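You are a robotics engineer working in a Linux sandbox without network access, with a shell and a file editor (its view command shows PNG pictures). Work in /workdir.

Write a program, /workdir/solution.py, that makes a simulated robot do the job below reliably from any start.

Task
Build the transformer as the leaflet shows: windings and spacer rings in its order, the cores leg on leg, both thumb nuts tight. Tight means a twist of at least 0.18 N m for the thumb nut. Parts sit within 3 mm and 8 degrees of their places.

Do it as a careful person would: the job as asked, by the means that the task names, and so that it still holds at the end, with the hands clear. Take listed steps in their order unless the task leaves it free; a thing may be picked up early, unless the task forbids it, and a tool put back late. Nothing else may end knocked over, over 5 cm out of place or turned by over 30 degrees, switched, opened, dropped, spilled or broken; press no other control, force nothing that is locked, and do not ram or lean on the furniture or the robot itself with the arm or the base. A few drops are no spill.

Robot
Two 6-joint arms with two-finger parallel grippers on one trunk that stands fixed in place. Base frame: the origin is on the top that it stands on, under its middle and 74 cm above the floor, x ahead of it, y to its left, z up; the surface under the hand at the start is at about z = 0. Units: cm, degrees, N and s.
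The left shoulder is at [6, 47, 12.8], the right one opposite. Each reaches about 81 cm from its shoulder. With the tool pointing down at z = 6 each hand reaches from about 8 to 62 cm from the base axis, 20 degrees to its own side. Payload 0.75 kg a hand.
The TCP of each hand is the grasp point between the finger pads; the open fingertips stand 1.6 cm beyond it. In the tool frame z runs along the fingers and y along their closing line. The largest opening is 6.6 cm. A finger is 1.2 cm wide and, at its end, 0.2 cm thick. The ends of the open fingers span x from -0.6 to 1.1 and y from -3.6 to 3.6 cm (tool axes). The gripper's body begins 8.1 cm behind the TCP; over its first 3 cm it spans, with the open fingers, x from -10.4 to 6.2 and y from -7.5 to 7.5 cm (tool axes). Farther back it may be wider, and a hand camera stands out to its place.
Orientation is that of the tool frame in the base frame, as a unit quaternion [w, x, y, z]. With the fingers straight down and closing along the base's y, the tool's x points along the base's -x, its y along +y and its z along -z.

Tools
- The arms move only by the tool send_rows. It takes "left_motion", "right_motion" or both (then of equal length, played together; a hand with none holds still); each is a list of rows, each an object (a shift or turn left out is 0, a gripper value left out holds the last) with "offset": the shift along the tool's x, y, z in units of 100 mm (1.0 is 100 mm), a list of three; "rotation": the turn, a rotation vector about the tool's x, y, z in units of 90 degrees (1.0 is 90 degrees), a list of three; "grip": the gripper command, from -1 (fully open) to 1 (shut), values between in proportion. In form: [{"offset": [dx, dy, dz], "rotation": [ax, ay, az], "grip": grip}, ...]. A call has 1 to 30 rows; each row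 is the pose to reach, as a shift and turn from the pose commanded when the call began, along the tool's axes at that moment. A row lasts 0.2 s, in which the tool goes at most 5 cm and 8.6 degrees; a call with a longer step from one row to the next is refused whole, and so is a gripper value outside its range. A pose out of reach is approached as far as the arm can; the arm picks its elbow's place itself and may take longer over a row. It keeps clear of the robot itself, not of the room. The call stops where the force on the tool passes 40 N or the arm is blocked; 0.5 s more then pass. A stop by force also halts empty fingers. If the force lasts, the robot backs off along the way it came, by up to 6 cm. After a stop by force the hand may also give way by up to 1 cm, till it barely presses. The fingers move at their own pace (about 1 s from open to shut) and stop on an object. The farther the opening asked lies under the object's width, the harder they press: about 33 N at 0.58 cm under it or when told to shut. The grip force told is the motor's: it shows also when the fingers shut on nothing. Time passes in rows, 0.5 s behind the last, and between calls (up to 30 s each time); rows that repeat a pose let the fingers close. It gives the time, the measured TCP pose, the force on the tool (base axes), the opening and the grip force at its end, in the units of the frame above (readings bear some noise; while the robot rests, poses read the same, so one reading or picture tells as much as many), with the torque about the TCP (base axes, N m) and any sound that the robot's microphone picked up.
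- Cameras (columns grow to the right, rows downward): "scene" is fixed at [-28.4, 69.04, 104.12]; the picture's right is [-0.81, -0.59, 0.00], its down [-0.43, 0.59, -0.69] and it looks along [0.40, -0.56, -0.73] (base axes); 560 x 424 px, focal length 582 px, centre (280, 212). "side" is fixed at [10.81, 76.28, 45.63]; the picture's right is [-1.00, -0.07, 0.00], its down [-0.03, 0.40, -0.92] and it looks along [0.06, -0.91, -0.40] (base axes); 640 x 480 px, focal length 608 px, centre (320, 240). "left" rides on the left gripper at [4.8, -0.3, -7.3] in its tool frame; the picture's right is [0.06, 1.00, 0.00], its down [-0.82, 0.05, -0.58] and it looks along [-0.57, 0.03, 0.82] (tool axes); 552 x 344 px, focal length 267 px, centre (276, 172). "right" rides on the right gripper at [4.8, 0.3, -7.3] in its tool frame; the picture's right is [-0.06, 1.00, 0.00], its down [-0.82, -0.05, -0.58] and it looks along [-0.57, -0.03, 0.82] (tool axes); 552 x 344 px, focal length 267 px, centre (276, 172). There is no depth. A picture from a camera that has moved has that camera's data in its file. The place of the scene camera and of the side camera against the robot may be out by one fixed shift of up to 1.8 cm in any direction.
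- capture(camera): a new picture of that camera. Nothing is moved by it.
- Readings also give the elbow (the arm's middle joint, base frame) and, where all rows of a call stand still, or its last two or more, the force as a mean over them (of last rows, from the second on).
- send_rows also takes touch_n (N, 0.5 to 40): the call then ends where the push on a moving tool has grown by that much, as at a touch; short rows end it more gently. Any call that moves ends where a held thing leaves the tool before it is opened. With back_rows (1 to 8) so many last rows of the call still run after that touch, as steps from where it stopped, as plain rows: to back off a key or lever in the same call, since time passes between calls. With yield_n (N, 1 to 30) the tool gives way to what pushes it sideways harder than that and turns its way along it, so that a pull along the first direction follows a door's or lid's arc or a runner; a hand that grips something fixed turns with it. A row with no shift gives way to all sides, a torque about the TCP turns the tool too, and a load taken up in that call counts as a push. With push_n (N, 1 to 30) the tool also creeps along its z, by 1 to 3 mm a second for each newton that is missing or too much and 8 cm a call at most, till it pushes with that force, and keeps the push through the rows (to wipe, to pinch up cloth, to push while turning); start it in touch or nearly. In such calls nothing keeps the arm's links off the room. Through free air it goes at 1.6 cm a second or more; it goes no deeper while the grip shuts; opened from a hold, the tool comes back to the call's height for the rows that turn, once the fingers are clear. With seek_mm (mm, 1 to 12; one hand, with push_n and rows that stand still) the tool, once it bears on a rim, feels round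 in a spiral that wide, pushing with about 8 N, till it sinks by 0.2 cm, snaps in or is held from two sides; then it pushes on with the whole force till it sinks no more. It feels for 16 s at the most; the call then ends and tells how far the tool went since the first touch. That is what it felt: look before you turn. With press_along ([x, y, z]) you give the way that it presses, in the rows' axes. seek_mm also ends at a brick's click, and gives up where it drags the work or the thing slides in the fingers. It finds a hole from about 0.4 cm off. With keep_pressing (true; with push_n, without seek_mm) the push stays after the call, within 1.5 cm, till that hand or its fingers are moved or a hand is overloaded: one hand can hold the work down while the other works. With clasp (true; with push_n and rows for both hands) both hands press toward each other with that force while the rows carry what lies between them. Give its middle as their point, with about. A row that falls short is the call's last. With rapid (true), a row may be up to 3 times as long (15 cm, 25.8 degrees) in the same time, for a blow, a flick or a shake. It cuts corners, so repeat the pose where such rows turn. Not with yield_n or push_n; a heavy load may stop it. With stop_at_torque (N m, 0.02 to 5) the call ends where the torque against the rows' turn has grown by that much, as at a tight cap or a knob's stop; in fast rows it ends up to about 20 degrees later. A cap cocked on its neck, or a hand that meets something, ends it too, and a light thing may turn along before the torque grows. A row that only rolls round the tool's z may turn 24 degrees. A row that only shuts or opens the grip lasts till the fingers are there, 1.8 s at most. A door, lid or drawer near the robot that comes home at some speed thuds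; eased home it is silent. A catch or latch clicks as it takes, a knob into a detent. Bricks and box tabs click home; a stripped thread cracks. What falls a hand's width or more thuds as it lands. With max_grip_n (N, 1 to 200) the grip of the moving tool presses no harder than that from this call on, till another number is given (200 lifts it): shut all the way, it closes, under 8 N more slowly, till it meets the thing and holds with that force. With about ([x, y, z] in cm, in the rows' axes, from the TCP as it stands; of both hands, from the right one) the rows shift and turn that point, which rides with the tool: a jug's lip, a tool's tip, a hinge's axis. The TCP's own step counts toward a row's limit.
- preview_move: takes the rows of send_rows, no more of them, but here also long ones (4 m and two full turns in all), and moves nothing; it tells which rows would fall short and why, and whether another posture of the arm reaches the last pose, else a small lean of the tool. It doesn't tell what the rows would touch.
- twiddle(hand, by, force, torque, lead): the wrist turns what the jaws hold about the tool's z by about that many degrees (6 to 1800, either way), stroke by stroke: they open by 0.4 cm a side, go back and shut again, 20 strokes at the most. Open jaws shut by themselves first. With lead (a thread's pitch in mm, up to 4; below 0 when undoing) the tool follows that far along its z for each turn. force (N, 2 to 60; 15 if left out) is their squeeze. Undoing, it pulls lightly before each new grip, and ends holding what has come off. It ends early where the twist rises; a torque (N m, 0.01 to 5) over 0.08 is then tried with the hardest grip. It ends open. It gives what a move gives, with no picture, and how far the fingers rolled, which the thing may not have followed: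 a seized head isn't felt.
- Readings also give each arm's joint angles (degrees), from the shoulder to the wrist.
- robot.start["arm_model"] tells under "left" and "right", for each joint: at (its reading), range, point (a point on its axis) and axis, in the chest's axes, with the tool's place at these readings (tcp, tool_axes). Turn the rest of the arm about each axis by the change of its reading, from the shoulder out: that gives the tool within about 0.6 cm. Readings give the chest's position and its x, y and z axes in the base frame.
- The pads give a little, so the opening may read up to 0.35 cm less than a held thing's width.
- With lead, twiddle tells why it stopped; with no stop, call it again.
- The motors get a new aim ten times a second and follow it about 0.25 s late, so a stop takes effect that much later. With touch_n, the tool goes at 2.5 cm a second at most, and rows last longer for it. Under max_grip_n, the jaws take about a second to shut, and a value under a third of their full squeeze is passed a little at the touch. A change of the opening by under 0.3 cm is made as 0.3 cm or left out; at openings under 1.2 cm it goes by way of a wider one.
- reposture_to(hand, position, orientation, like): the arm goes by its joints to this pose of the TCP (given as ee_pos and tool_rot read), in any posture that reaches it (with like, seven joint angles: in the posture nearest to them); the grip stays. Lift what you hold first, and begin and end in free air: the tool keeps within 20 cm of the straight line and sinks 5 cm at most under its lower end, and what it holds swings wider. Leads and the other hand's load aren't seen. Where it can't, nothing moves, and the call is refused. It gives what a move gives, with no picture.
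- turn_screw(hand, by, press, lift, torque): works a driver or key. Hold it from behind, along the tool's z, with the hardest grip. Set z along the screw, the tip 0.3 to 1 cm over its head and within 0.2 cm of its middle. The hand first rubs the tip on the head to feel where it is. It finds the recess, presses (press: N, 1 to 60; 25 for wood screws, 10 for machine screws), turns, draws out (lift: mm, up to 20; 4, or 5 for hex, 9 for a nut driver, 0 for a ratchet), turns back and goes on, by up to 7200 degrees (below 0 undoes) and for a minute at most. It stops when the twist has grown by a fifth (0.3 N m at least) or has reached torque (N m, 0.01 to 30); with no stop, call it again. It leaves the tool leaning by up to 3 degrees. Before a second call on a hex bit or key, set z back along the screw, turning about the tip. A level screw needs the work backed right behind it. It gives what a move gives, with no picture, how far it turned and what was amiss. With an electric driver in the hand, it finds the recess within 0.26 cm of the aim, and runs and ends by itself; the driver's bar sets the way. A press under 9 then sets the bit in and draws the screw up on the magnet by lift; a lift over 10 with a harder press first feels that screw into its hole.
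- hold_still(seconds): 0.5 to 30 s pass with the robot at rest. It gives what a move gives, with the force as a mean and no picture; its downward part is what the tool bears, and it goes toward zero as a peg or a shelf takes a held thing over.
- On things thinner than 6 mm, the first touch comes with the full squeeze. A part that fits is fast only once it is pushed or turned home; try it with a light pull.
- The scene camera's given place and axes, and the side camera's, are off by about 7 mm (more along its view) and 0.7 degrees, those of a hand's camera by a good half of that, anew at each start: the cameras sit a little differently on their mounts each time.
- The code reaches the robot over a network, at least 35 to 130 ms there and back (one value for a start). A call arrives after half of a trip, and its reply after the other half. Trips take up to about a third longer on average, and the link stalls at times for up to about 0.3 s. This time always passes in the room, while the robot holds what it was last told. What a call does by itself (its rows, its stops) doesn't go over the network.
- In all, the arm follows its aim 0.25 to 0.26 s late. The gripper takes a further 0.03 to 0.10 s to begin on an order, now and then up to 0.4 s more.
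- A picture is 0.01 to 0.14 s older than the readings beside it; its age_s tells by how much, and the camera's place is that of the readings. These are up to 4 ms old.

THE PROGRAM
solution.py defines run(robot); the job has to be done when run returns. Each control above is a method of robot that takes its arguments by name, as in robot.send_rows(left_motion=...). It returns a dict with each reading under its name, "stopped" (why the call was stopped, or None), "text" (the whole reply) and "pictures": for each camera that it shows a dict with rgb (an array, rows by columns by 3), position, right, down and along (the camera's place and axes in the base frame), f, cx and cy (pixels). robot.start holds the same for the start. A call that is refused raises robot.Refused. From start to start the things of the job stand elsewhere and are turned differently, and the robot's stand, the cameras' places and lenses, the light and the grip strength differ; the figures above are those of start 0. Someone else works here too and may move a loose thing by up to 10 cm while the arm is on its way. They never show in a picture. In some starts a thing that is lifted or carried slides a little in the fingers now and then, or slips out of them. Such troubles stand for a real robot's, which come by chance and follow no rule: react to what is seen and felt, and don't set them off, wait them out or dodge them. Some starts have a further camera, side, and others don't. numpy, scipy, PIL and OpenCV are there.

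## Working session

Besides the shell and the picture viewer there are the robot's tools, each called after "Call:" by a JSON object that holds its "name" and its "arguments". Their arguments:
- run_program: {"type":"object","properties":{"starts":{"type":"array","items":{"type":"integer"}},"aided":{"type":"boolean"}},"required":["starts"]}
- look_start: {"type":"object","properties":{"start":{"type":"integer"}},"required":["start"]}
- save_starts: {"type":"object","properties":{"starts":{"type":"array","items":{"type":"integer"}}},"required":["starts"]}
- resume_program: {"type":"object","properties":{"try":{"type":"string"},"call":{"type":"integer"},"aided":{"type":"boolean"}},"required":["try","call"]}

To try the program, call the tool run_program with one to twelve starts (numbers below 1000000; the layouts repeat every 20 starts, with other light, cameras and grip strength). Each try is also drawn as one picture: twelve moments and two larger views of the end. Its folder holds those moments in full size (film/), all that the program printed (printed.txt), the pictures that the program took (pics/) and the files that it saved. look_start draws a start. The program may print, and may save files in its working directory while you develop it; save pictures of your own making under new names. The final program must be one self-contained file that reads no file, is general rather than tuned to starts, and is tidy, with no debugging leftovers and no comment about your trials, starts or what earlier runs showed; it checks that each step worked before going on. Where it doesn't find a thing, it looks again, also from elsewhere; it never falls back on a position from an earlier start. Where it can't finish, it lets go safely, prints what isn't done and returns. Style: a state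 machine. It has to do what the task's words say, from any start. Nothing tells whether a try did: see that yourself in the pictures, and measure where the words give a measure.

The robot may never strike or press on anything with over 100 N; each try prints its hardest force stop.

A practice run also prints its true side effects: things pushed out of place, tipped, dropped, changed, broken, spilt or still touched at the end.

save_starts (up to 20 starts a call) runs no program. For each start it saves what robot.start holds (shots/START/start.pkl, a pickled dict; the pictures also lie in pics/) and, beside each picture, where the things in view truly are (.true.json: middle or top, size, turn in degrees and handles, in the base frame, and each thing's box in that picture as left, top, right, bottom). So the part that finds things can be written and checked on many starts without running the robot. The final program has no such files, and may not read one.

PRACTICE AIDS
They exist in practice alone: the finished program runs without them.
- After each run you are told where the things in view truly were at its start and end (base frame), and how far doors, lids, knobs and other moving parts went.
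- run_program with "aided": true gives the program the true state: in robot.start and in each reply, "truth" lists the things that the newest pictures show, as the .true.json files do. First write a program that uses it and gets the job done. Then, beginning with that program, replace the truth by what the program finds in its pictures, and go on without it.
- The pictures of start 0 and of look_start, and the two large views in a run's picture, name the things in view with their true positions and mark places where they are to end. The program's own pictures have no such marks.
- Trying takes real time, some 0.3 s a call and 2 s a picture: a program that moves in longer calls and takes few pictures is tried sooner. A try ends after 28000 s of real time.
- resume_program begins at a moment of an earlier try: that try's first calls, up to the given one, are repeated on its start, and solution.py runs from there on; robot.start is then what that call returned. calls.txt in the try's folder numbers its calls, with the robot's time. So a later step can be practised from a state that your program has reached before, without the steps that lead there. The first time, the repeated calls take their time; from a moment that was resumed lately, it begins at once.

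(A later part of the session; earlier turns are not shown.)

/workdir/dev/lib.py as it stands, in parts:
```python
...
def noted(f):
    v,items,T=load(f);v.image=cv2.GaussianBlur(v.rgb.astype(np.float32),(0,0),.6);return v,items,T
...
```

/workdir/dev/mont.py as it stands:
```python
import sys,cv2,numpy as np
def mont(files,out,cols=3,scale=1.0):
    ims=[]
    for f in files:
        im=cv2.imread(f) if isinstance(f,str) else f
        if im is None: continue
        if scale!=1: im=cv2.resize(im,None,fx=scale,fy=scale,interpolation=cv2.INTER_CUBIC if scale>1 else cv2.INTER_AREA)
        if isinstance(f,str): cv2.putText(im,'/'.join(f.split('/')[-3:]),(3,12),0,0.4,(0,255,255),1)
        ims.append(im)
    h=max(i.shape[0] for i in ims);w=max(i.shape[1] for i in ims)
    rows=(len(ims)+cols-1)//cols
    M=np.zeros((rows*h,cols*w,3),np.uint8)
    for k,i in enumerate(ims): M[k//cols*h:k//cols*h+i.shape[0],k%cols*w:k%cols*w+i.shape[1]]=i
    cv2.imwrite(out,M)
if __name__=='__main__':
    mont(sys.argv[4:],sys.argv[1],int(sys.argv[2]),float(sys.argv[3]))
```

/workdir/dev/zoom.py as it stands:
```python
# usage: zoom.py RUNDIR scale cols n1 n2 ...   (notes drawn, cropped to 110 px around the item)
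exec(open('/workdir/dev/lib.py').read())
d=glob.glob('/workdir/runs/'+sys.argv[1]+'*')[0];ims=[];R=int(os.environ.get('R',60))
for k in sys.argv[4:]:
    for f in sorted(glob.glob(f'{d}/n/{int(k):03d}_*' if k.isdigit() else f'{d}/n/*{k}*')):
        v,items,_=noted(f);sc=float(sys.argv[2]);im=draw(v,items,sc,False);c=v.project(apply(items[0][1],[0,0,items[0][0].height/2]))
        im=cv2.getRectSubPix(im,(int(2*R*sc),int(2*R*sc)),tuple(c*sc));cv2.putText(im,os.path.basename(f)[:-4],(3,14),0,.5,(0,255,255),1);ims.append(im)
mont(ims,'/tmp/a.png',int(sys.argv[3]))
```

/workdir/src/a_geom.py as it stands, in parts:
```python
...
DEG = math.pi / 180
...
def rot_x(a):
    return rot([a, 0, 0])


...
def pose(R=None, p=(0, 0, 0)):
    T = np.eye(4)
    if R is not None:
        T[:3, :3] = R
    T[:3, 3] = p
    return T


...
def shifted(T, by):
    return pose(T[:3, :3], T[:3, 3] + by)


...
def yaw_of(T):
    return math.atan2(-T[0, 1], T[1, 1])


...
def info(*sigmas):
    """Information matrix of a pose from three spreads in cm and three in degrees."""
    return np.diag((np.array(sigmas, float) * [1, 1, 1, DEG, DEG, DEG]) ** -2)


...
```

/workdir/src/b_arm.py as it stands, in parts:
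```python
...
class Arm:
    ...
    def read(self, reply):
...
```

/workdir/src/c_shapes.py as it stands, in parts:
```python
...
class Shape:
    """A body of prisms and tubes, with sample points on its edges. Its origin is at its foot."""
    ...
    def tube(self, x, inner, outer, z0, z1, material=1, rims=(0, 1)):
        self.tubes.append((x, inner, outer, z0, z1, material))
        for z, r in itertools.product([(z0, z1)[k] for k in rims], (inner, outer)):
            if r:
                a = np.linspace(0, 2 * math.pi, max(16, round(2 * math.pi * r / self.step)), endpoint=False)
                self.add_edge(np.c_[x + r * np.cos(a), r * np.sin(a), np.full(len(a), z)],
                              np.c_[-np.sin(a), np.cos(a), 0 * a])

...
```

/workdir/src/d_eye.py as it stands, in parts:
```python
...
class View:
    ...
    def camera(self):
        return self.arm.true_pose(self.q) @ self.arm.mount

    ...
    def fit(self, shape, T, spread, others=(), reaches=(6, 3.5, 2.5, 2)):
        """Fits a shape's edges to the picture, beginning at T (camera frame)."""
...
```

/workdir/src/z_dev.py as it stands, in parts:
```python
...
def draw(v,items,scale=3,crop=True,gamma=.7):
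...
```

```bash
cd /workdir && export OMP_NUM_THREADS=1 && dev/lg 026_start56 | awk '/start_nut/{f=1} f' | grep -E '^ base|^ nut|TROU|^ check' | head -16;  ls runs/026_start56/n | sed -n '88,112p' | tr '\n' ' '
```

```text
 base 0.76 316 [-0.02 -0.23  0.08 -1.51 -0.06  0.01]
 base 0.83 193 [-0.    0.14  0.07 -0.13  0.2  -1.03]
 nut 0.95 [ 0.04  0.04  0.67  0.18 -0.39  0.  ] [-0.02 -0.12  0.51] 0.5
 base 0.75 173 [-0.07 -0.05 -0.09 -0.23  0.56 -0.43]
 nut 0.97 [ 0.02  0.02  0.7   0.25 -0.62 -0.  ] [-0.03 -0.13  0.31] 0.4
 base 0.64 194 [-0.1  -0.11 -0.23 -0.45  0.76 -0.37]
 nut 0.96 [ 0.02  0.02  0.73  0.43 -0.85  0.  ] [0.08 0.17 0.42] 0.5
 base 0.66 170 [-0.1  -0.07 -0.38 -0.18  0.89  0.74]
 nut 0.95 [ 0.04  0.03  0.78  0.25 -0.86  0.  ] [-0.02 -0.03  0.56] 0.7
 base 0.41 247 [-0.11 -0.42  0.47 -0.91 -0.59  0.93]
TROUBLE the base is not where it was
 base 0.86 392 [ -0.75   2.16   0.08  -0.06  -0.31 -16.59]
 base 0.84 316 [-0.02 -0.06  0.1  -0.05 -0.02  0.1 ]
 check thumb nut 0.95 61 col 0.94 [-0.    0.03  0.08  0.32 -0.06 -0.  ]
 base 0.78 308 [-0.03  0.08  0.11  0.44 -0.31  0.08]
 base 0.78 301 [ 0.   -0.02  0.1   0.33 -0.38 -0.04]
088_held.pkl 089_held.pkl 090_base.pkl 091_held.pkl 092_base.pkl 093_held.pkl 094_base.pkl 095_held.pkl 096_base.pkl 097_base.pkl 098_nut.pkl 099_base.pkl 100_nut.pkl 101_base.pkl 102_nut.pkl 103_base.pkl 104_nut.pkl 105_base.pkl 106_base.pkl 107_base.pkl 108_close.pkl 109_held.pkl 110_close.pkl 111_held.pkl 112_held.pkl 
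```

```bash
cd /workdir && export OMP_NUM_THREADS=1 && python3 - <<'E'
exec(open('/workdir/dev/lib.py').read())
ims=[]
for k in (97,101,103,105):
    v,items,_=noted(glob.glob('/workdir/runs/026_start56/n/%03d_*'%k)[0]);ims.append(draw(v,items,1.6,False)[:,100:-100])
mont(ims,'/tmp/a.png',2)
E
```

```text
(no output)
```

View /tmp/a.png

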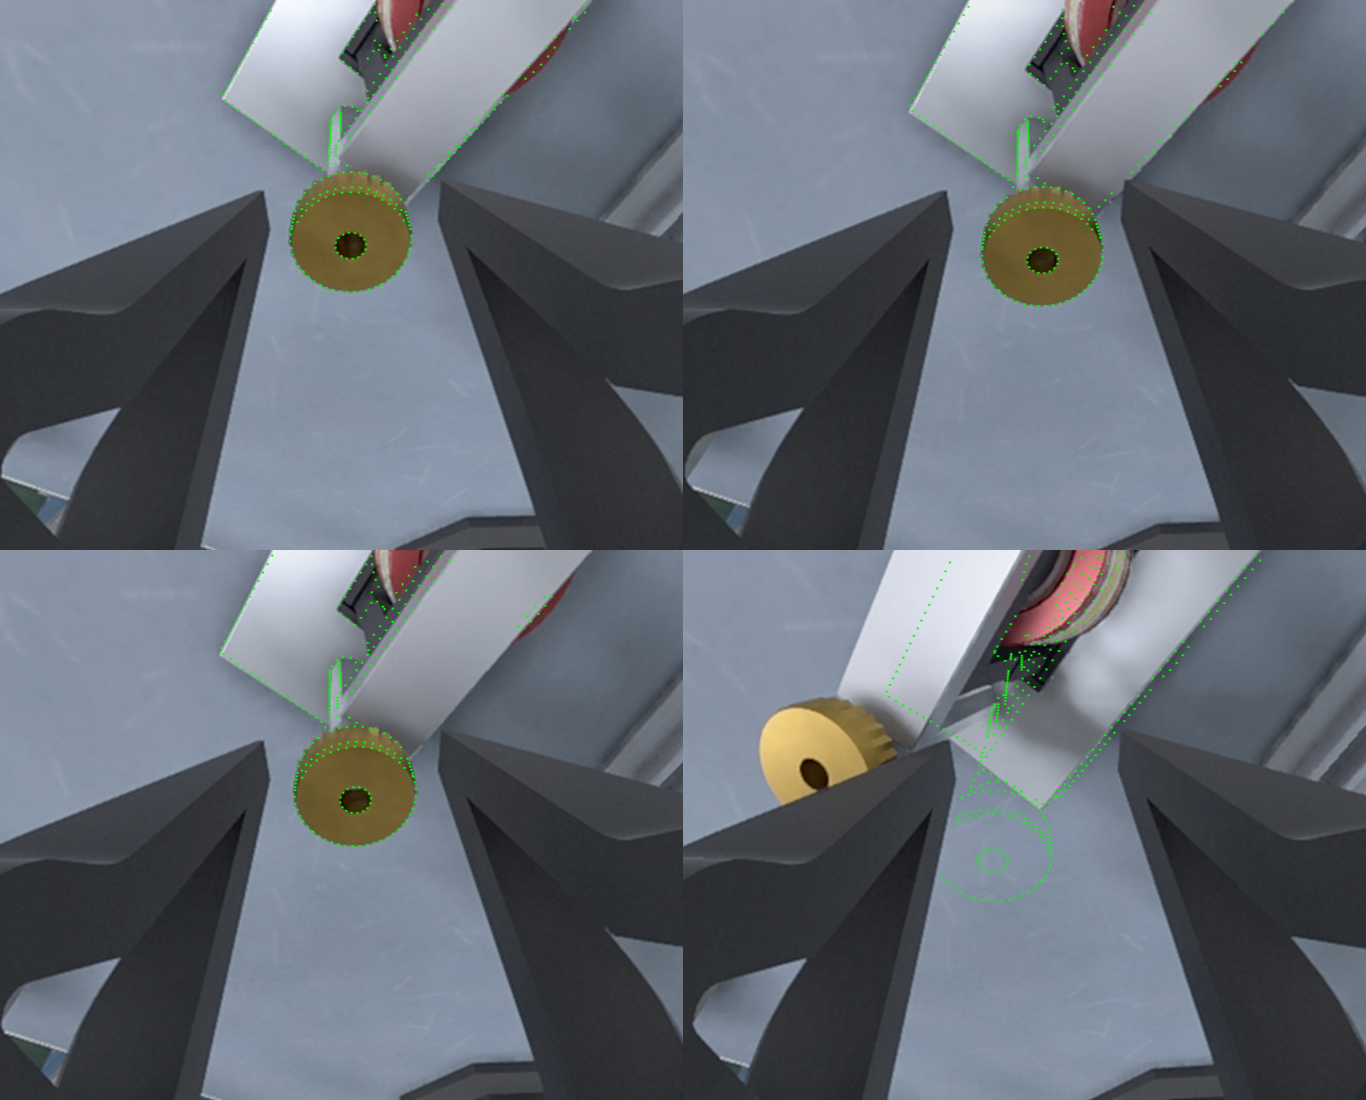

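```bash
cd /workdir && dev/lg 026_start58 | awk '/PLAN thumb/{f=1} f' | grep -v -E '^\[|^ held|^ base' | cut -c1-210 | head -110
```

```text
PLAN thumb nut right cost 0.0 pitch 0 [38.08 -1.27  7.98]
 close [0.89] [-0.02  0.14  0.13  0.01  0.03  0.9 ]
 pick [ 0.05 -0.04  0.08] width 2.48 force 19.8 2.4
 both [ 0.09 -0.08  0.71] 1.4
 settled True [-0.02 -0.01 -0.01  0.02  0.88  0.09] hover 0.64
   dip more 0.20104878226247358 1.4
 dipped -0.2
 both [ 0.    0.07 -0.22] 0.6
 both [ 0.    0.07 -0.13] 0.1
 nut 0.93 [ 0.    0.01  0.65 -0.29  0.59 -0.  ] [0.16 0.01 0.15] 1.1
 turned 324 False 0.03 2.44
 nut 0.96 [ 0.04  0.04  0.55 -0.47  0.28 -0.  ] [-0.   -0.29  1.2 ] 0.4
 turned 325 False 0.05 2.44
 nut 0.97 [ 0.04  0.04  0.45 -0.98  0.27 -0.  ] [ 0.04 -0.23  1.07] 0.7
   ! right  stopped in row 8 (right hand): the torque grew by the amount asked; the commanded pose is now the measured one []
 turned 304 True -0.04 2.48
 nut 0.90 [-0.01  0.06  0.39  0.36 -0.23 -0.  ] [-0.01  0.07  0.05] 1.6
 tight 0.05 [ 0.05  0.05 -0.01  0.08  0.04  0.02 -0.    0.06  0.02  0.05  0.    0.02  0.06  0.04  0.    0.06  0.09  0.05  0.04  0.03  0.03  0.07] 32.6 2.41
 nut 0.91 [ 0.02  0.02  0.34 -0.46  0.53  0.  ] [ 0.11 -0.09  0.32] 0.3
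 turned 324 False 0.03 2.44
 nut 0.92 [ 0.03  0.03  0.27 -0.69  0.37 -0.  ] [0.08 0.02 0.22] 0.8
 turned 324 False 0.07 2.44
 nut 0.92 [ 0.01  0.01  0.23 -0.84  0.71 -0.  ] [0.09 0.06 0.23] 0.4
 turned 324 False 0.07 2.48
 nut 0.97 [ 0.04  0.03  0.13 -1.05  0.37  0.  ] [ 0.01 -0.2   0.56] 1.6
   ! right astray stopped in row 6 (right hand): the torque grew by the amount asked; the commanded pose is now the measured one []
 turned 33 True -0.14 2.44
 nut 0.96 [ 0.03  0.02  0.07 -0.65  0.3  -0.  ] [-0.16  0.03  0.53] 1.1
 tight 0.21 [0.2  0.2  0.2  0.24 0.23 0.24 0.25] 32.9 2.41
 check thumb nut 0.95 60 col 0.94 [ 0.03  0.02 -0.09  0.16 -0.3   0.  ]
PLAN thumb nut right cost 2.6 pitch 10 [18.  0.  0.]
 close [1.0] [-0.09  0.2  -0.19 -0.03 -0.02 -0.17]
 pick [-0.03  0.03  0.02] width 2.44 force 19.5 0.1
   ! right astray stopped in row 13 (right hand): the held thing left the tool; the commanded pose is now the measured one []
TROUBLE the right arm was stopped on its way
 found [ 30.06 -30.01   0.  ] 0.7109859698857282
PLAN thumb nut right cost 0.0 pitch 0 [28.61 -1.    7.98]
 close [0.7] [ 0.12 -0.15  0.01 -0.   -0.   -2.18]
 pick [-0.01 -0.01  0.01] width 2.44 force 21.6 1.4
 both [0.04 0.25 0.34] 0.9
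 settled True [-0.01 -0.04  0.04 -0.33  0.73  0.27] hover 0.54
   dip more 0.36056630101938936 1.4
   dip more 0.08947876668307586 -0.9
 dipped 1.4
TROUBLE the thumb nut hangs askew in the fingers
PLAN thumb nut right cost 0.0 pitch 0 [28.6  -0.98  7.98]
 close [0.77] [-0.12  0.04 -0.11  0.    0.02  2.16]
 pick [-0.15 -0.03  0.07] width 2.44 force 21.5 0.9
 both [ 0.08 -0.01  0.84] 2.2
 settled True [-0.01 -0.03  0.03  0.19  0.39 -0.04] hover 0.82
 dipped 4.9
 both [ 0.05  0.14 -0.49] 2.8
 both [-0.05 -0.22  0.67] 1.8
 settled True [-0.03  0.01 -0.01  0.49 -0.43  0.12] hover 0.66
 dipped 1.0
 both [ 0.07  0.13 -0.51] 3.7
 both [-0.06 -0.12  0.42] 2.3
 settled True [ 0.03  0.   -0.01  0.23 -0.08  0.09] hover 0.44
 dipped -1.5
 both [ 0.02  0.02 -0.22] 2.8
 both [-0.03  0.09 -0.46] 1.5
 nut 0.88 [0.06 0.1  0.2  0.04 0.19 0.01] [0.02 0.01 1.13] 0.6
 turned 324 False 0.03 2.44
 nut 0.89 [ 0.01  0.02  0.19  0.73  0.08 -0.01] [-0.04 -0.19  0.66] 1.2
 turned 325 False 0.05 2.44
 nut 0.76 [ 0.08  0.11  0.02  0.03 -0.03  0.01] [-0.06 -0.08  0.48] 1.2
 turned 324 False 0.03 2.48
 nut 0.85 [ 0.01  0.01 -0.   -0.12  0.4   0.01] [0.02 0.05 0.  ] 0.7
 turned 319 False 0.05 2.52
 nut 0.87 [ 0.07  0.1  -0.16  0.12  0.49  0.01] [-0.02  0.06  0.42] 0.7
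 turned 320 False 0.03 2.44
 nut 0.79 [ 0.09  0.1  -0.18  0.26 -0.8   0.01] [-0.15 -0.03  0.73] 1.1
 turned 320 False 0.05 2.44
 nut 0.76 [ 0.02  0.03 -0.04  0.98  0.28  0.  ] [-0.1  -0.01  0.52] 0.4
   ! right astray stopped in row 11 (right hand): the torque grew by the amount asked; the commanded pose is now the measured one []
 turned 235 True -0.06 2.44
 nut 0.84 [ 0.01 -0.01 -0.   -0.18 -0.45 -0.01] [0.19 0.01 0.58] 1.5
 tight 0.27 [0.23 0.32 0.35] 33.3 2.44
 check thumb nut 0.80 59 col 0.88 [ 0.02  0.11 -0.31  0.08  0.38 -0.4 ]
TROUBLE the thumb nut is not in its place
 found [28.46  1.37  0.  ] 0.5523253005424987
TROUBLE no hand can get at the thumb nut
 found [30.08 -7.33  0.  ] 0.5951377591337917
PLAN thumb nut right cost 2.0 pitch 0 [28.1  -0.99  7.98]
 close [0.0] [ 1.22  0.22  0.14  0.   -0.    1.32]
TROUBLE the thumb nut is not where it was
 found [28.29  3.27  0.  ] 0.49556389611452956
TROUBLE no hand can get at the thumb nut
 found [29.24 -3.65  0.  ] 0.6194707021542649
TROUBLE no hand can get at the thumb nut
 found [29.16 -5.48  0.  ] 0.5817763215062952
TROUBLE no hand can get at the thumb nut
 found [29.36 -7.39  0.  ] 0.6522310079513658
PLAN thumb nut right cost 2.0 pitch 0 [28.1  -0.99  7.98]
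 close [0.0] [-1.28  0.41 -0.11  0.   -0.01 -0.01]
TROUBLE the thumb nut is not where it was
```

```bash
cd /workdir && export OMP_NUM_THREADS=1 && ls runs/026_start58/n | sed -n '118,178p' | tr '\n' ' '; R=70 python3 dev/zoom.py 026_start58 2.4 4 119 124 125 131 132 160 162 170
```

```text
118_base.pkl 119_close.pkl 120_held.pkl 121_search.pkl 122_search.pkl 123_search.pkl 124_close.pkl 125_held.pkl 126_held.pkl 127_base.pkl 128_held.pkl 129_base.pkl 130_held.pkl 131_close.pkl 132_held.pkl 133_held.pkl 134_base.pkl 135_held.pkl 136_base.pkl 137_held.pkl 138_base.pkl 139_held.pkl 140_base.pkl 141_held.pkl 142_base.pkl 143_held.pkl 144_base.pkl 145_held.pkl 146_base.pkl 147_held.pkl 148_base.pkl 149_base.pkl 150_nut.pkl 151_base.pkl 152_nut.pkl 153_base.pkl 154_nut.pkl 155_base.pkl 156_nut.pkl 157_base.pkl 158_nut.pkl 159_base.pkl 160_nut.pkl 161_base.pkl 162_nut.pkl 163_base.pkl 164_nut.pkl 165_base.pkl 166_search.pkl 167_search.pkl 168_search.pkl 169_search.pkl 170_search.pkl 171_search.pkl 172_search.pkl 173_search.pkl 174_search.pkl 175_search.pkl 176_search.pkl 177_search.pkl 178_search.pkl Traceback (most recent call last):
  File "/workdir/dev/zoom.py", line 6, in <module>
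    v,items,_=noted(f);sc=float(sys.argv[2]);im=draw(v,items,sc,False);c=v.project(apply(items[0][1],[0,0,items[0][0].height/2]))
                                                                                         ~~~~~^^^
IndexError: list index out of range
```

View /tmp/a.png

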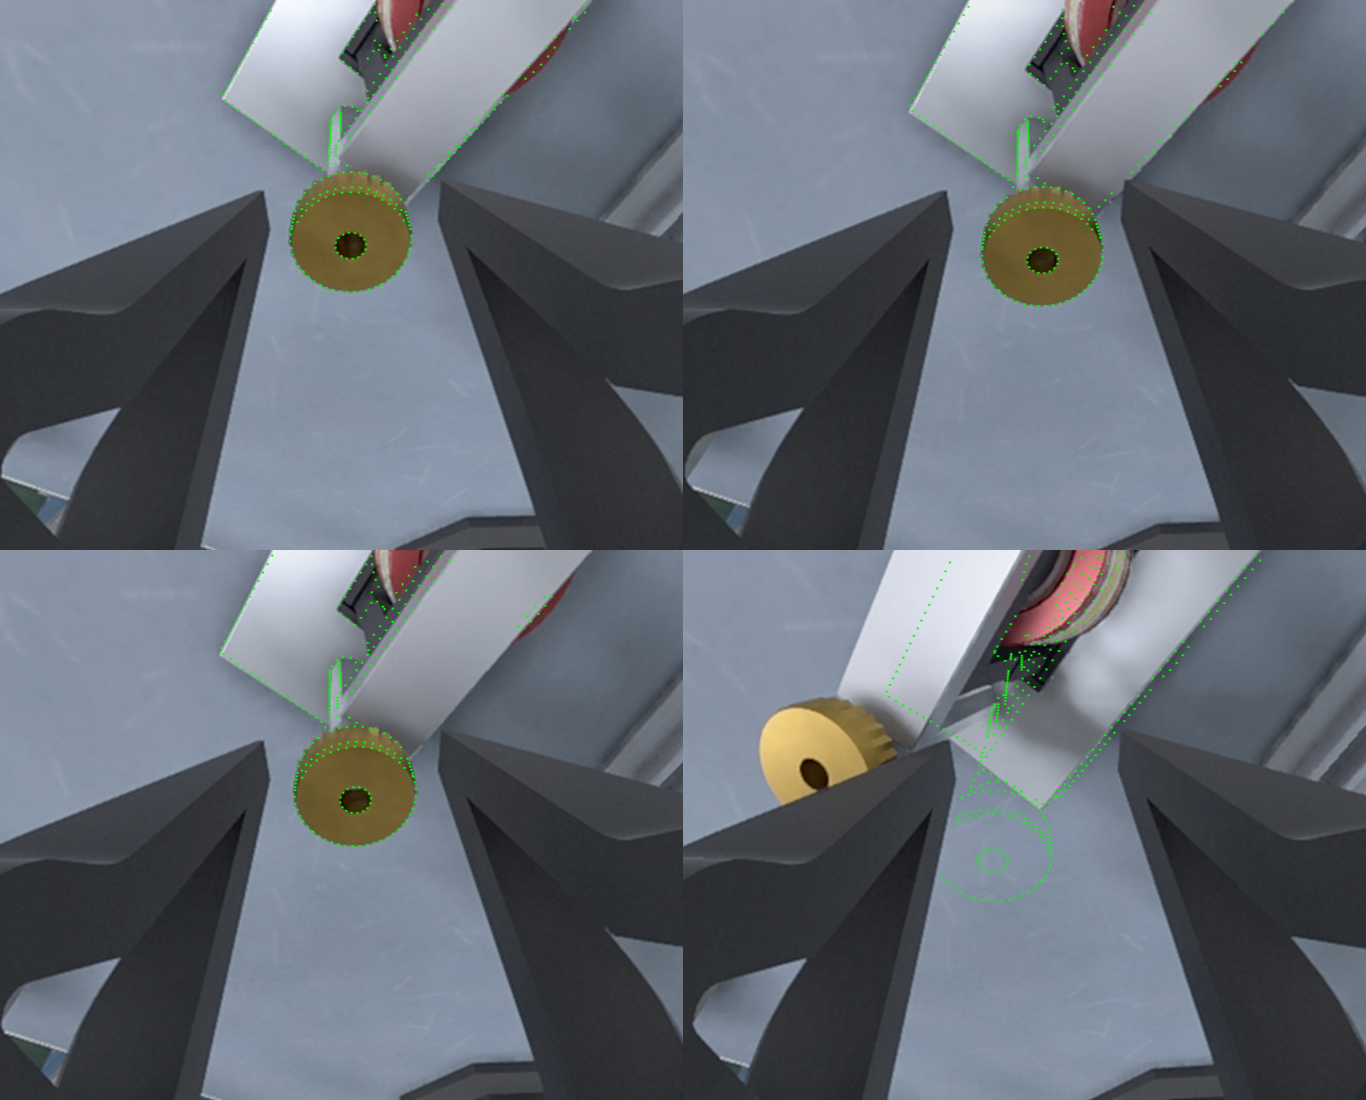

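```bash
cd /workdir && cat src/c_shapes.py; sed -n 300,318p src/i_job.py
```

```text
# ---------------------------------------------------------------- shapes of the things (cm)

class Shape:
    """A body of prisms and tubes, with sample points on its edges. Its origin is at its foot."""

    def __init__(self, name, size, colour=None, bore=None, step=0.22):
        self.name, self.colour, self.bore, self.step = name, colour, bore, step
        self.length, self.width, self.height = size[0] / 2, size[1] / 2, size[2]
        self.is_round = bore is not None
        self.prisms, self.tubes = [], []
        self.points, self.tangents = np.zeros((0, 3)), np.zeros((0, 3))

    def outside(self, x, y):
        """How far points lie outside the footprint."""
        if self.is_round:
            return np.hypot(x, y) - self.width
        return np.maximum(np.abs(x) - self.length, np.abs(y) - self.width)

    def add_edge(self, points, tangents):
        self.points = np.vstack([self.points, points])
        self.tangents = np.vstack([self.tangents, tangents])

    def line(self, a, b):
        a, b = np.array(a, float), np.array(b, float)
        length = np.linalg.norm(b - a)
        n = max(2, round(length / self.step))
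        self.add_edge(a + np.outer((np.arange(n) + 0.5) / n, b - a), np.tile((b - a) / length, (n, 1)))

    def outline(self, corners):
        for k, corner in enumerate(corners):
            self.line(corners[k - 1], corner)

    def cage(self, first, second):
        self.outline(first)
        self.outline(second)
        for a, b in zip(first, second):
            self.line(a, b)

    def prism(self, corners, z0, z1, material=1, edges=True):
        corners = np.array(corners, float)
        sides = np.roll(corners, -1, 0) - corners
        normals = np.c_[sides[:, 1], -sides[:, 0]] / np.linalg.norm(sides, axis=1)[:, None]
        walls = np.c_[normals, np.zeros(len(normals)), (normals * corners).sum(1)]
        self.prisms.append((np.r_[walls, [[0, 0, 1, z1], [0, 0, -1, -z0]]], material))
        if edges:
            self.cage([(*c, z0) for c in corners], [(*c, z1) for c in corners])

    def box(self, xs, ys, zs, material=1, edges=False):
        (x0, x1), (y0, y1) = sorted(xs), sorted(ys)
        self.prism([(x0, y0), (x1, y0), (x1, y1), (x0, y1)], *sorted(zs), material, edges)

    def tube(self, x, inner, outer, z0, z1, material=1, rims=(0, 1)):
        self.tubes.append((x, inner, outer, z0, z1, material))
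        for z, r in itertools.product([(z0, z1)[k] for k in rims], (inner, outer)):
            if r:
                a = np.linspace(0, 2 * math.pi, max(16, round(2 * math.pi * r / self.step)), endpoint=False)
                self.add_edge(np.c_[x + r * np.cos(a), r * np.sin(a), np.full(len(a), z)],
                              np.c_[-np.sin(a), np.cos(a), 0 * a])

    def edges(self, eye):
        """Edge points and their tangents, with the flanks of the tubes as seen from eye."""
        points, tangents = [self.points], [self.tangents]
        for x, _, r, z0, z1, _ in self.tubes:
            n, to_eye = max(1, round((z1 - z0) / self.step)), eye[:2] - (x, 0)
            for side in (-1, 1):
                a = math.atan2(to_eye[1], to_eye[0]) + side * math.acos(min(1.0, r / (flat(to_eye) + 1e-9)))
                heights = z0 + (np.arange(n) + 0.5) / n * (z1 - z0)
                points.append(np.c_[np.full(n, x + r * math.cos(a)), np.full(n, r * math.sin(a)), heights])
                tangents.append(np.tile(UP, (n, 1)))
        return np.vstack(points), np.vstack(tangents)

    def cast(self, T, rays):
        """Depth and material that camera rays meet, the shape standing at T in the camera's frame."""
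        eye, rays = inv(T)[:3, 3], rays @ T[:3, :3]
        depth, met = np.full(len(rays), np.inf), np.zeros(len(rays), int)

        def note(enter, leave, material):
            nearer = (enter < leave) & (enter < depth)
            depth[nearer], met[nearer] = enter[nearer], material

        with np.errstate(divide='ignore', invalid='ignore'):
            for planes, material in self.prisms:
                slope = planes[:, :3] @ rays.T + 1e-12
                t = (planes[:, 3] - planes[:, :3] @ eye)[:, None] / slope
                note(np.where(slope < 0, t, 0).max(0), np.where(slope > 0, t, np.inf).min(0), material)
            for x, inner, outer, z0, z1, material in self.tubes:
                origin, level = eye[:2] - (x, 0), rays[:, 0] ** 2 + rays[:, 1] ** 2 + 1e-12
                middle = -(rays[:, :2] @ origin) / level
                square = middle ** 2 - origin @ origin / level
                ends = (np.array([[z0], [z1]]) - eye[2]) / rays[:, 2]
                half, bore = np.sqrt(square + outer ** 2 / level), np.sqrt(square + inner ** 2 / level)
                enter = np.maximum(np.maximum(ends.min(0), middle - half), 0)
                enter = np.where(np.abs(enter - middle) < bore, middle + bore, enter)
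                note(enter, np.minimum(ends.max(0), middle + half), material)
        return depth, met


class Assembly:
    """Shapes that stand together, fitted to a picture as one body."""

    step = 0.25

    def __init__(self, members):
        self.members = members

    def edges(self, eye):
        found = [(at, *shape.edges(apply(inv(at), eye))) for shape, at in self.members]
        return (np.vstack([apply(at, points) for at, points, _ in found]),
                np.vstack([tangents @ at[:3, :3].T for at, _, tangents in found]))

    def cast(self, T, rays):
        depth, met = np.full(len(rays), np.inf), np.zeros(len(rays), int)
        for k, (shape, at) in enumerate(self.members):
            reach, material = shape.cast(T @ at, rays)
            nearer = reach < depth
            depth[nearer], met[nearer] = reach[nearer], material[nearer] + 4 * k
        return depth, met


PLATE_TOP, POCKET_TOP, STUD_X, PILLAR_TOP, STUD_TOP, REST_TOP = 0.8, 1.3, 5.0, 7.08, 8.78, 1.4
YOKE, FLANGE = 0.8, 0.17


def rectangle(x, y, z):
    return [(-x, -y, z), (x, -y, z), (x, y, z), (-x, y, z)]


def base_shape():
    shape = Shape('base', (14.34, 8.33, STUD_TOP), step=0.3)
    shape.box((-7.17, 7.17), (-4.165, 4.165), (PLATE_TOP - 0.01, PLATE_TOP))
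    shape.outline(rectangle(7.17, 4.165, PLATE_TOP))
    for x, y in ((3.075, 1.18), (3.425, 1.52)):
        shape.cage(rectangle(x, y, PLATE_TOP), rectangle(x, y, POCKET_TOP))
    for s in (-1, 1):
        shape.box((s * 3.075, s * 3.425), (-1.52, 1.52), (PLATE_TOP, POCKET_TOP), 2)
        shape.box((-3.425, 3.425), (s * 1.18, s * 1.52), (PLATE_TOP, POCKET_TOP), 2)
        hexagon = [(s * STUD_X + 0.577 * math.cos(k * 60 * DEG), 0.577 * math.sin(k * 60 * DEG)) for k in range(6)]
        shape.prism(hexagon, PLATE_TOP, PILLAR_TOP, 3)
        shape.tube(s * STUD_X, 0, 0.29, PILLAR_TOP, STUD_TOP - 0.1, 3, ())
        shape.tube(s * STUD_X, 0, 0.2, STUD_TOP - 0.1, STUD_TOP, 3, (1,))
    return shape


def core_shape(name, legs_up):
    shape = Shape(name, (6, 2.194, 3.08), 'dark')
    foot, yoke, leg, top = [z if legs_up else 3.08 - z for z in (0, YOKE, 2.96, 3.08)]
    shape.box((-3, 3), (-1.097, 1.097), (foot, yoke))
    for s in (-1, 1):
        shape.box((s * 2.275, s * 3), (-1.097, 1.097), (yoke, top))
    shape.tube(0, 0, 1.078, *sorted((yoke, leg)))
    side = [(-3, foot), (3, foot), (3, top), (2.275, top), (2.275, yoke), (-2.275, yoke), (-2.275, top), (-3, top)]
    shape.cage([(x, -1.097, z) for x, z in side], [(x, 1.097, z) for x, z in side])
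    return shape


def former_shape():
    shape = Shape('coil former', (4.2, 4.2, 4.4), 'brown', 0)
    shape.tube(0, 1.125, 1.36, FLANGE, 4.4)
    shape.tube(0, 1.125, 2.1, 0, FLANGE)
    return shape


def ring_shape(name, colour, height):
    shape = Shape(name, (4.2, 4.2, height), colour, 1.41)
    shape.tube(0, 1.41, 2.1, 0.02, height - min(0.08, 0.1 * height))
    return shape


def nut_shape():
    shape = Shape('thumb nut', (2.5, 2.5, 1.3), 'brass', 0.32, step=0.16)
    shape.tube(0, 0.318, 1.2, 1.2, 1.3, rims=(1,))
    shape.tube(0, 0, 1.255, 0.45, 1.2)
    shape.tube(0, 0, 0.6, 0, 0.45, rims=())
    return shape


def bar_shape():
    shape = Shape('clamp bar', (11.5, 1.96, 0.9), 'steel')
    shape.box((-4.27, 4.27), (-0.98, 0.98), (0, 0.9), edges=True)
    for s in (-1, 1):
        shape.tube(s * STUD_X, 0.4, 0.76, 0, 0.9)
    return shape


BASE, FORMER, BAR, NUT = base_shape(), former_shape(), bar_shape(), nut_shape()
CORES = LOWER_CORE, UPPER_CORE = core_shape('lower core', True), core_shape('upper core', False)
COPPER = ring_shape('copper winding', 'copper', 1.4)
TAPED = ring_shape('taped winding', 'yellow', 1.1)
RED = ring_shape('red winding', 'red', 0.8)
SPACER = ring_shape('spacer ring', 'white', 0.4)
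POCKET = Shape('pocket', (6.85, 3.04, POCKET_TOP - PLATE_TOP))
LEAFLET_ORDER = (LOWER_CORE, FORMER, COPPER, SPACER, TAPED, SPACER, RED, UPPER_CORE, BAR, NUT, NUT)
        self.measure_held(self.look())
        return self.carry if self.plan.landing[2, 3] > 0 else self.put_down

    def put_down(self):
        """Sets the part down where the plan says, to be taken anew."""
        arm, thing, landing = self.arm, self.thing, self.plan.landing
        on_rest = landing[2, 3] > 0
        goal = landing @ inv(self.held)
        if not arm.reaches(goal, elbow=16 * DEG):
            goal = shifted(landing @ grasp(thing.shape, self.plan.pitch, on_rest), UP * 0.3)
        goal = shifted(goal, UP * max(0.08, 0.1 - tip_height(goal)))
        self.travel(arm, leaned(arm, shifted(goal, UP * 2)))
        arm.move(shifted(goal, UP * 0.2), step=0.5)
        arm.dip(TIPS, apply(goal, TIPS)[2])
        thing.place = pose(thing.place[:3, :3] if on_rest else landing[:3, :3], (*(arm.tool @ self.held)[:2, 3], landing[2, 3]))
        thing.on_rest, self.held = on_rest, None
        arm.grip(opening_for(thing.shape))
        arm.move(leaned(arm, backed(arm.tool, LOOK_BACK)), step=1.5)
        return self.choose
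```

```bash
cd /workdir && export OMP_NUM_THREADS=1 && R=70 python3 dev/zoom.py 026_start58 2.4 4 119 124 125 160 && ls start0/pics && python3 - <<'E'
import cv2
a=cv2.imread('/tmp/a.png');print(a.shape)
E
```

```text
000_left.json
000_left.png
000_right.json
000_right.png
000_scene.json
000_scene.png
000_side.json
000_side.png
(336, 1344, 3)
```

View /tmp/a.png

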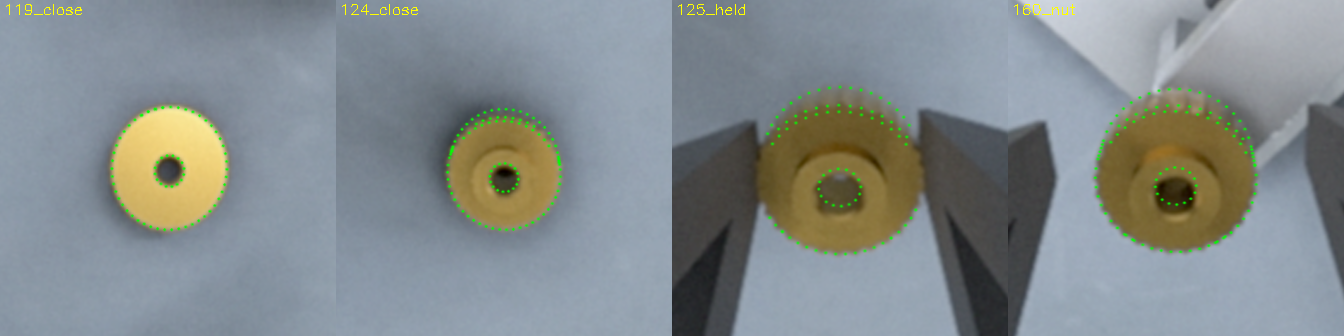

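```bash
cd /workdir && export OMP_NUM_THREADS=1 && dev/lg 026_start58 'errors' | sed 's/.*base/base/'; grep errors runs/026_start58/log.txt | sed 's/.*base/base/'; python3 - <<'E'
exec(open('/workdir/dev/lib.py').read())
for f in sorted(glob.glob('/workdir/runs/026_start58/n/*base*'))[-32:]:
    v,items,_=noted(f);T=v.camera@items[0][1];print(os.path.basename(f)[:3],T[:3,3],'%.1f'%(yaw_of(T)/DEG),end=' | ')
E
echo; grep -h ' pick ' runs/02[456]*/log.txt | awk '{for(i=1;i<=NF;i++) if($i=="force") printf "%s ",$(i+1)}' | cut -c1-600; cat src/a_geom.py | sed -n 12,106p
```

```text
errors [array([ 1.71,  2.9 , -2.16, -5.95,  1.38,  7.  , -0.08,  0.01, -0.01,  0.04, -0.19,  0.51,  0.17]), array([ 1.13,  1.21, -1.08, -3.75,  0.27,  0.37, -0.06,  0.03, -0.04,  0.04, -0.11, -0.14,  
base [33.09 -1.05] 177.57943118779247
095 [33.05 -1.1   0.05] 177.7 | 097 [33.07 -1.1   0.  ] 177.6 | 099 [33.05 -1.12 -0.06] 177.7 | 100 [33.08 -1.09 -0.05] 177.5 | 102 [33.22 -1.3  -0.04] 175.9 | 104 [33.33 -1.35 -0.02] 175.6 | 106 [33.32 -1.33 -0.07] 175.1 | 108 [33.43 -1.36 -0.04] 175.5 | 110 [33.47 -1.38 -0.05] 175.4 | 112 [33.47 -1.41 -0.06] 175.0 | 114 [33.6  -1.4  -0.05] 174.7 | 116 [33.61 -1.43 -0.03] 174.8 | 118 [33.59 -1.46  0.02] 174.8 | 127 [33.6  -1.42 -0.14] 175.0 | 129 [33.58 -1.41 -0.12] 175.1 | 134 [33.62 -1.41 -0.1 ] 174.9 | 136 [33.61 -1.42 -0.08] 175.0 | 138 [33.53 -1.23 -0.06] 175.4 | 140 [33.53 -1.24 -0.05] 175.5 | 142 [33.5  -1.21 -0.02] 175.5 | 144 [33.52 -1.22 -0.03] 175.3 | 146 [33.54 -1.23 -0.03] 175.4 | 148 [33.53 -1.2  -0.09] 175.1 | 149 [33.54 -1.18  0.03] 175.1 | 151 [33.43 -1.12 -0.  ] 176.5 | 153 [33.39 -1.3   0.04] 176.0 | 155 [33.39 -1.17  0.01] 176.7 | 157 [33.31 -1.28  0.03] 176.1 | 159 [33.19 -1.31 -0.02] 176.1 | 161 [33.06 -1.26 -0.28] 176.7 | 163 [33.1  -1.28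 -0.31] 175.9 | 165 [33.09 -1.34  0.09] 176.0 | 
21.1 19.5 20.0 19.7 20.0 21.7 19.8 19.9 21.5 21.4 25.7 25.8 25.7 26.2 26.4 25.9 25.3 25.9 26.0 26.2 26.3 21.6 20.0 20.1 20.0 21.7 19.4 19.1 19.1 20.1 19.3 25.6 26.6 25.6 25.4 26.1 25.6 26.1 25.7 25.7 26.0 25.7 25.7 26.5 23.7 23.3 23.8 24.3 24.2 23.5 23.8 24.3 24.2 24.9 23.9 23.8 23.5 24.1 22.7 23.4 23.7 22.5 22.0 22.3 22.0 22.9 22.6 21.8 23.0 22.5 22.5 21.7 22.3 21.8 21.9 21.5 21.9 20.8 20.7 21.1 21.4 21.2 21.3 26.2 26.5 26.2 22.7 22.9 21.5 22.8 22.7 23.2 22.4 19.1 19.4 21.2 20.3 19.1 22.6 19.4 19.9 19.6 19.3 19.7 22.1 19.1 19.5 21.5 19.7 21.3 22.0 19.6 21.5 22.7 22.1 19.9 22.2 19.8 19.5 21.6 
DOWN = np.diag([-1.0, 1.0, -1.0])
UP = np.array([0.0, 0.0, 1.0])


# ---------------------------------------------------------------- rigid motions

def rot(v):
    angle = math.sqrt(v[0] ** 2 + v[1] ** 2 + v[2] ** 2)
    if angle < 1e-12:
        return np.eye(3)
    k = np.array([[0, -v[2], v[1]], [v[2], 0, -v[0]], [-v[1], v[0], 0]]) / angle
    return np.eye(3) + math.sin(angle) * k + (1 - math.cos(angle)) * k @ k


def rot_x(a):
    return rot([a, 0, 0])


def rot_y(a):
    return rot([0, a, 0])


def rot_z(a):
    return rot([0, 0, a])


def rotvec(R):
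    return Rotation.from_matrix(R).as_rotvec()


def pose(R=None, p=(0, 0, 0)):
    T = np.eye(4)
    if R is not None:
        T[:3, :3] = R
    T[:3, 3] = p
    return T


def inv(T):
    return pose(T[:3, :3].T, -T[:3, :3].T @ T[:3, 3])


def apply(T, points):
    return np.asarray(points) @ T[:3, :3].T + T[:3, 3]


def twist(x):
    return pose(rot(x[3:6]), x[:3])


def untwist(T):
    return np.r_[T[:3, 3], rotvec(T[:3, :3])]


def shifted(T, by):
    return pose(T[:3, :3], T[:3, 3] + by)


def at_height(T, z):
    return pose(T[:3, :3], (T[0, 3], T[1, 3], z))


def yaw_of(T):
    return math.atan2(-T[0, 1], T[1, 1])


def wrap(angle, period=2 * math.pi):
    return (angle + period / 2) % period - period / 2


def lean(T):
    return math.acos(min(1.0, abs(T[2, 2])))


def flat(v):
    return math.hypot(v[0], v[1])


def apart(A, B):
    return flat(A[:3, 3] - B[:3, 3])


def info(*sigmas):
    """Information matrix of a pose from three spreads in cm and three in degrees."""
    return np.diag((np.array(sigmas, float) * [1, 1, 1, DEG, DEG, DEG]) ** -2)


def hand_pose(p, yaw=0.0, pitch=0.0):
    return pose(rot_z(yaw) @ DOWN @ rot_y(pitch), p)


class Trouble(Exception):
    """A step did not work out; the state machine decides what to do about it."""
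```

```bash
cd /workdir && export OMP_NUM_THREADS=1 && rm -rf src_bak4 && cp -r src src_bak4
cat > /tmp/j.py <<'E'
exec(open('/workdir/dev/lib.py').read())
def nut(rb,zk,ri):
    shape = Shape('thumb nut', (2.5, 2.5, 1.3), 'brass', 0.32, step=0.16)
    shape.tube(0, 0.318, 1.2, 1.2, 1.3, rims=(1,))
    shape.tube(0, 0, 1.255, zk, 1.2)
    shape.tube(0, ri, rb, 0, zk, rims=(0,))
    return shape
OV=pose(rot_x(math.pi),(0,0,1.3))
V=[noted(glob.glob('/workdir/runs/026_start58/n/%03d_*'%k)[0]) for k in (124,125,126,131,132,133,150,160)]
for rb,zk,ri in [(.6,.45,.32),(.65,.45,.32),(.7,.45,.32),(.65,.5,.32),(.7,.5,.32),(.65,.55,.32),(.7,.55,.32),(.7,.5,.36)]:
    N=nut(rb,zk,ri);print(rb,zk,ri,np.array([max(v.fit(N,shifted(it[0][1]@OV,it[0][1][:3,2]*z),info(.3,.3,.3,2,2,2)).support for z in(0,.3)) for v,it,_ in V]))
S=collections.defaultdict(list)
for f in sorted(glob.glob('/workdir/runs/02[456]_start*/n/*close*')):
    try: v,items,_=noted(f)
    except Exception as e: continue
    sh,T=items[0]
    if not hasattr(v.arm,'finger_mount'): pass
    S[sh.name].append(round(v.fit(sh,T,info(1,1,.25,.6,.6,10),reaches=(2,)).support,2))
for k in S: print(k,sorted(map(float,S[k]))[:16],len(S[k]))
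E
python3 /tmp/j.py
```

```text
0.6 0.45 0.32 [0.65 0.74 0.75 0.73 0.75 0.74 0.81 0.75]
0.65 0.45 0.32 [0.73 0.82 0.75 0.79 0.8  0.8  0.86 0.78]
0.7 0.45 0.32 [0.82 0.85 0.86 0.88 0.81 0.88 0.87 0.8 ]
0.65 0.5 0.32 [0.75 0.78 0.75 0.81 0.78 0.79 0.85 0.82]
0.7 0.5 0.32 [0.83 0.84 0.84 0.88 0.81 0.83 0.83 0.81]
0.65 0.55 0.32 [0.79 0.77 0.74 0.82 0.75 0.78 0.86 0.85]
0.7 0.55 0.32 [0.83 0.8  0.77 0.88 0.79 0.76 0.81 0.8 ]
0.7 0.5 0.36 [0.79 0.91 0.83 0.82 0.83 0.88 0.83 0.79]
lower core [0.17, 0.59, 0.63, 0.65, 0.67, 0.67, 0.68, 0.7, 0.88, 0.9, 0.9, 0.9, 0.91, 0.91, 0.92, 0.92] 34
coil former [0.93, 0.93, 0.93, 0.93, 0.94, 0.94, 0.95, 0.97, 0.97, 0.99, 0.99] 11
copper winding [0.64, 0.7, 0.74, 0.76, 0.82, 0.88, 0.94, 0.94, 0.95, 0.96, 0.96, 0.98, 0.99] 13
spacer ring [0.85, 0.86, 0.87, 0.89, 0.9, 0.9, 0.91, 0.92, 0.93, 0.94, 0.95, 0.95, 0.95, 0.96, 0.96, 0.96] 21
taped winding [0.4, 0.44, 0.46, 0.46, 0.48, 0.85, 0.87, 0.89, 0.9, 0.9, 0.92, 0.93, 0.93, 0.94, 0.94, 0.95] 20
red winding [0.78, 0.78, 0.79, 0.82, 0.89, 0.9, 0.91, 0.93, 0.95] 9
upper core [0.94, 0.95, 0.95, 0.95, 0.97, 0.97, 0.98, 0.98, 0.99, 0.99, 1.0, 1.0, 1.0, 1.0, 1.0, 1.0] 17
clamp bar [0.91, 0.93, 0.94, 0.95, 0.95, 0.96, 0.96, 0.96] 8
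thumb nut [0.25, 0.37, 0.67, 0.71, 0.74, 0.83, 0.85, 0.87, 0.87, 0.88, 0.9, 0.9, 0.91, 0.91, 0.92, 0.94] 21
```

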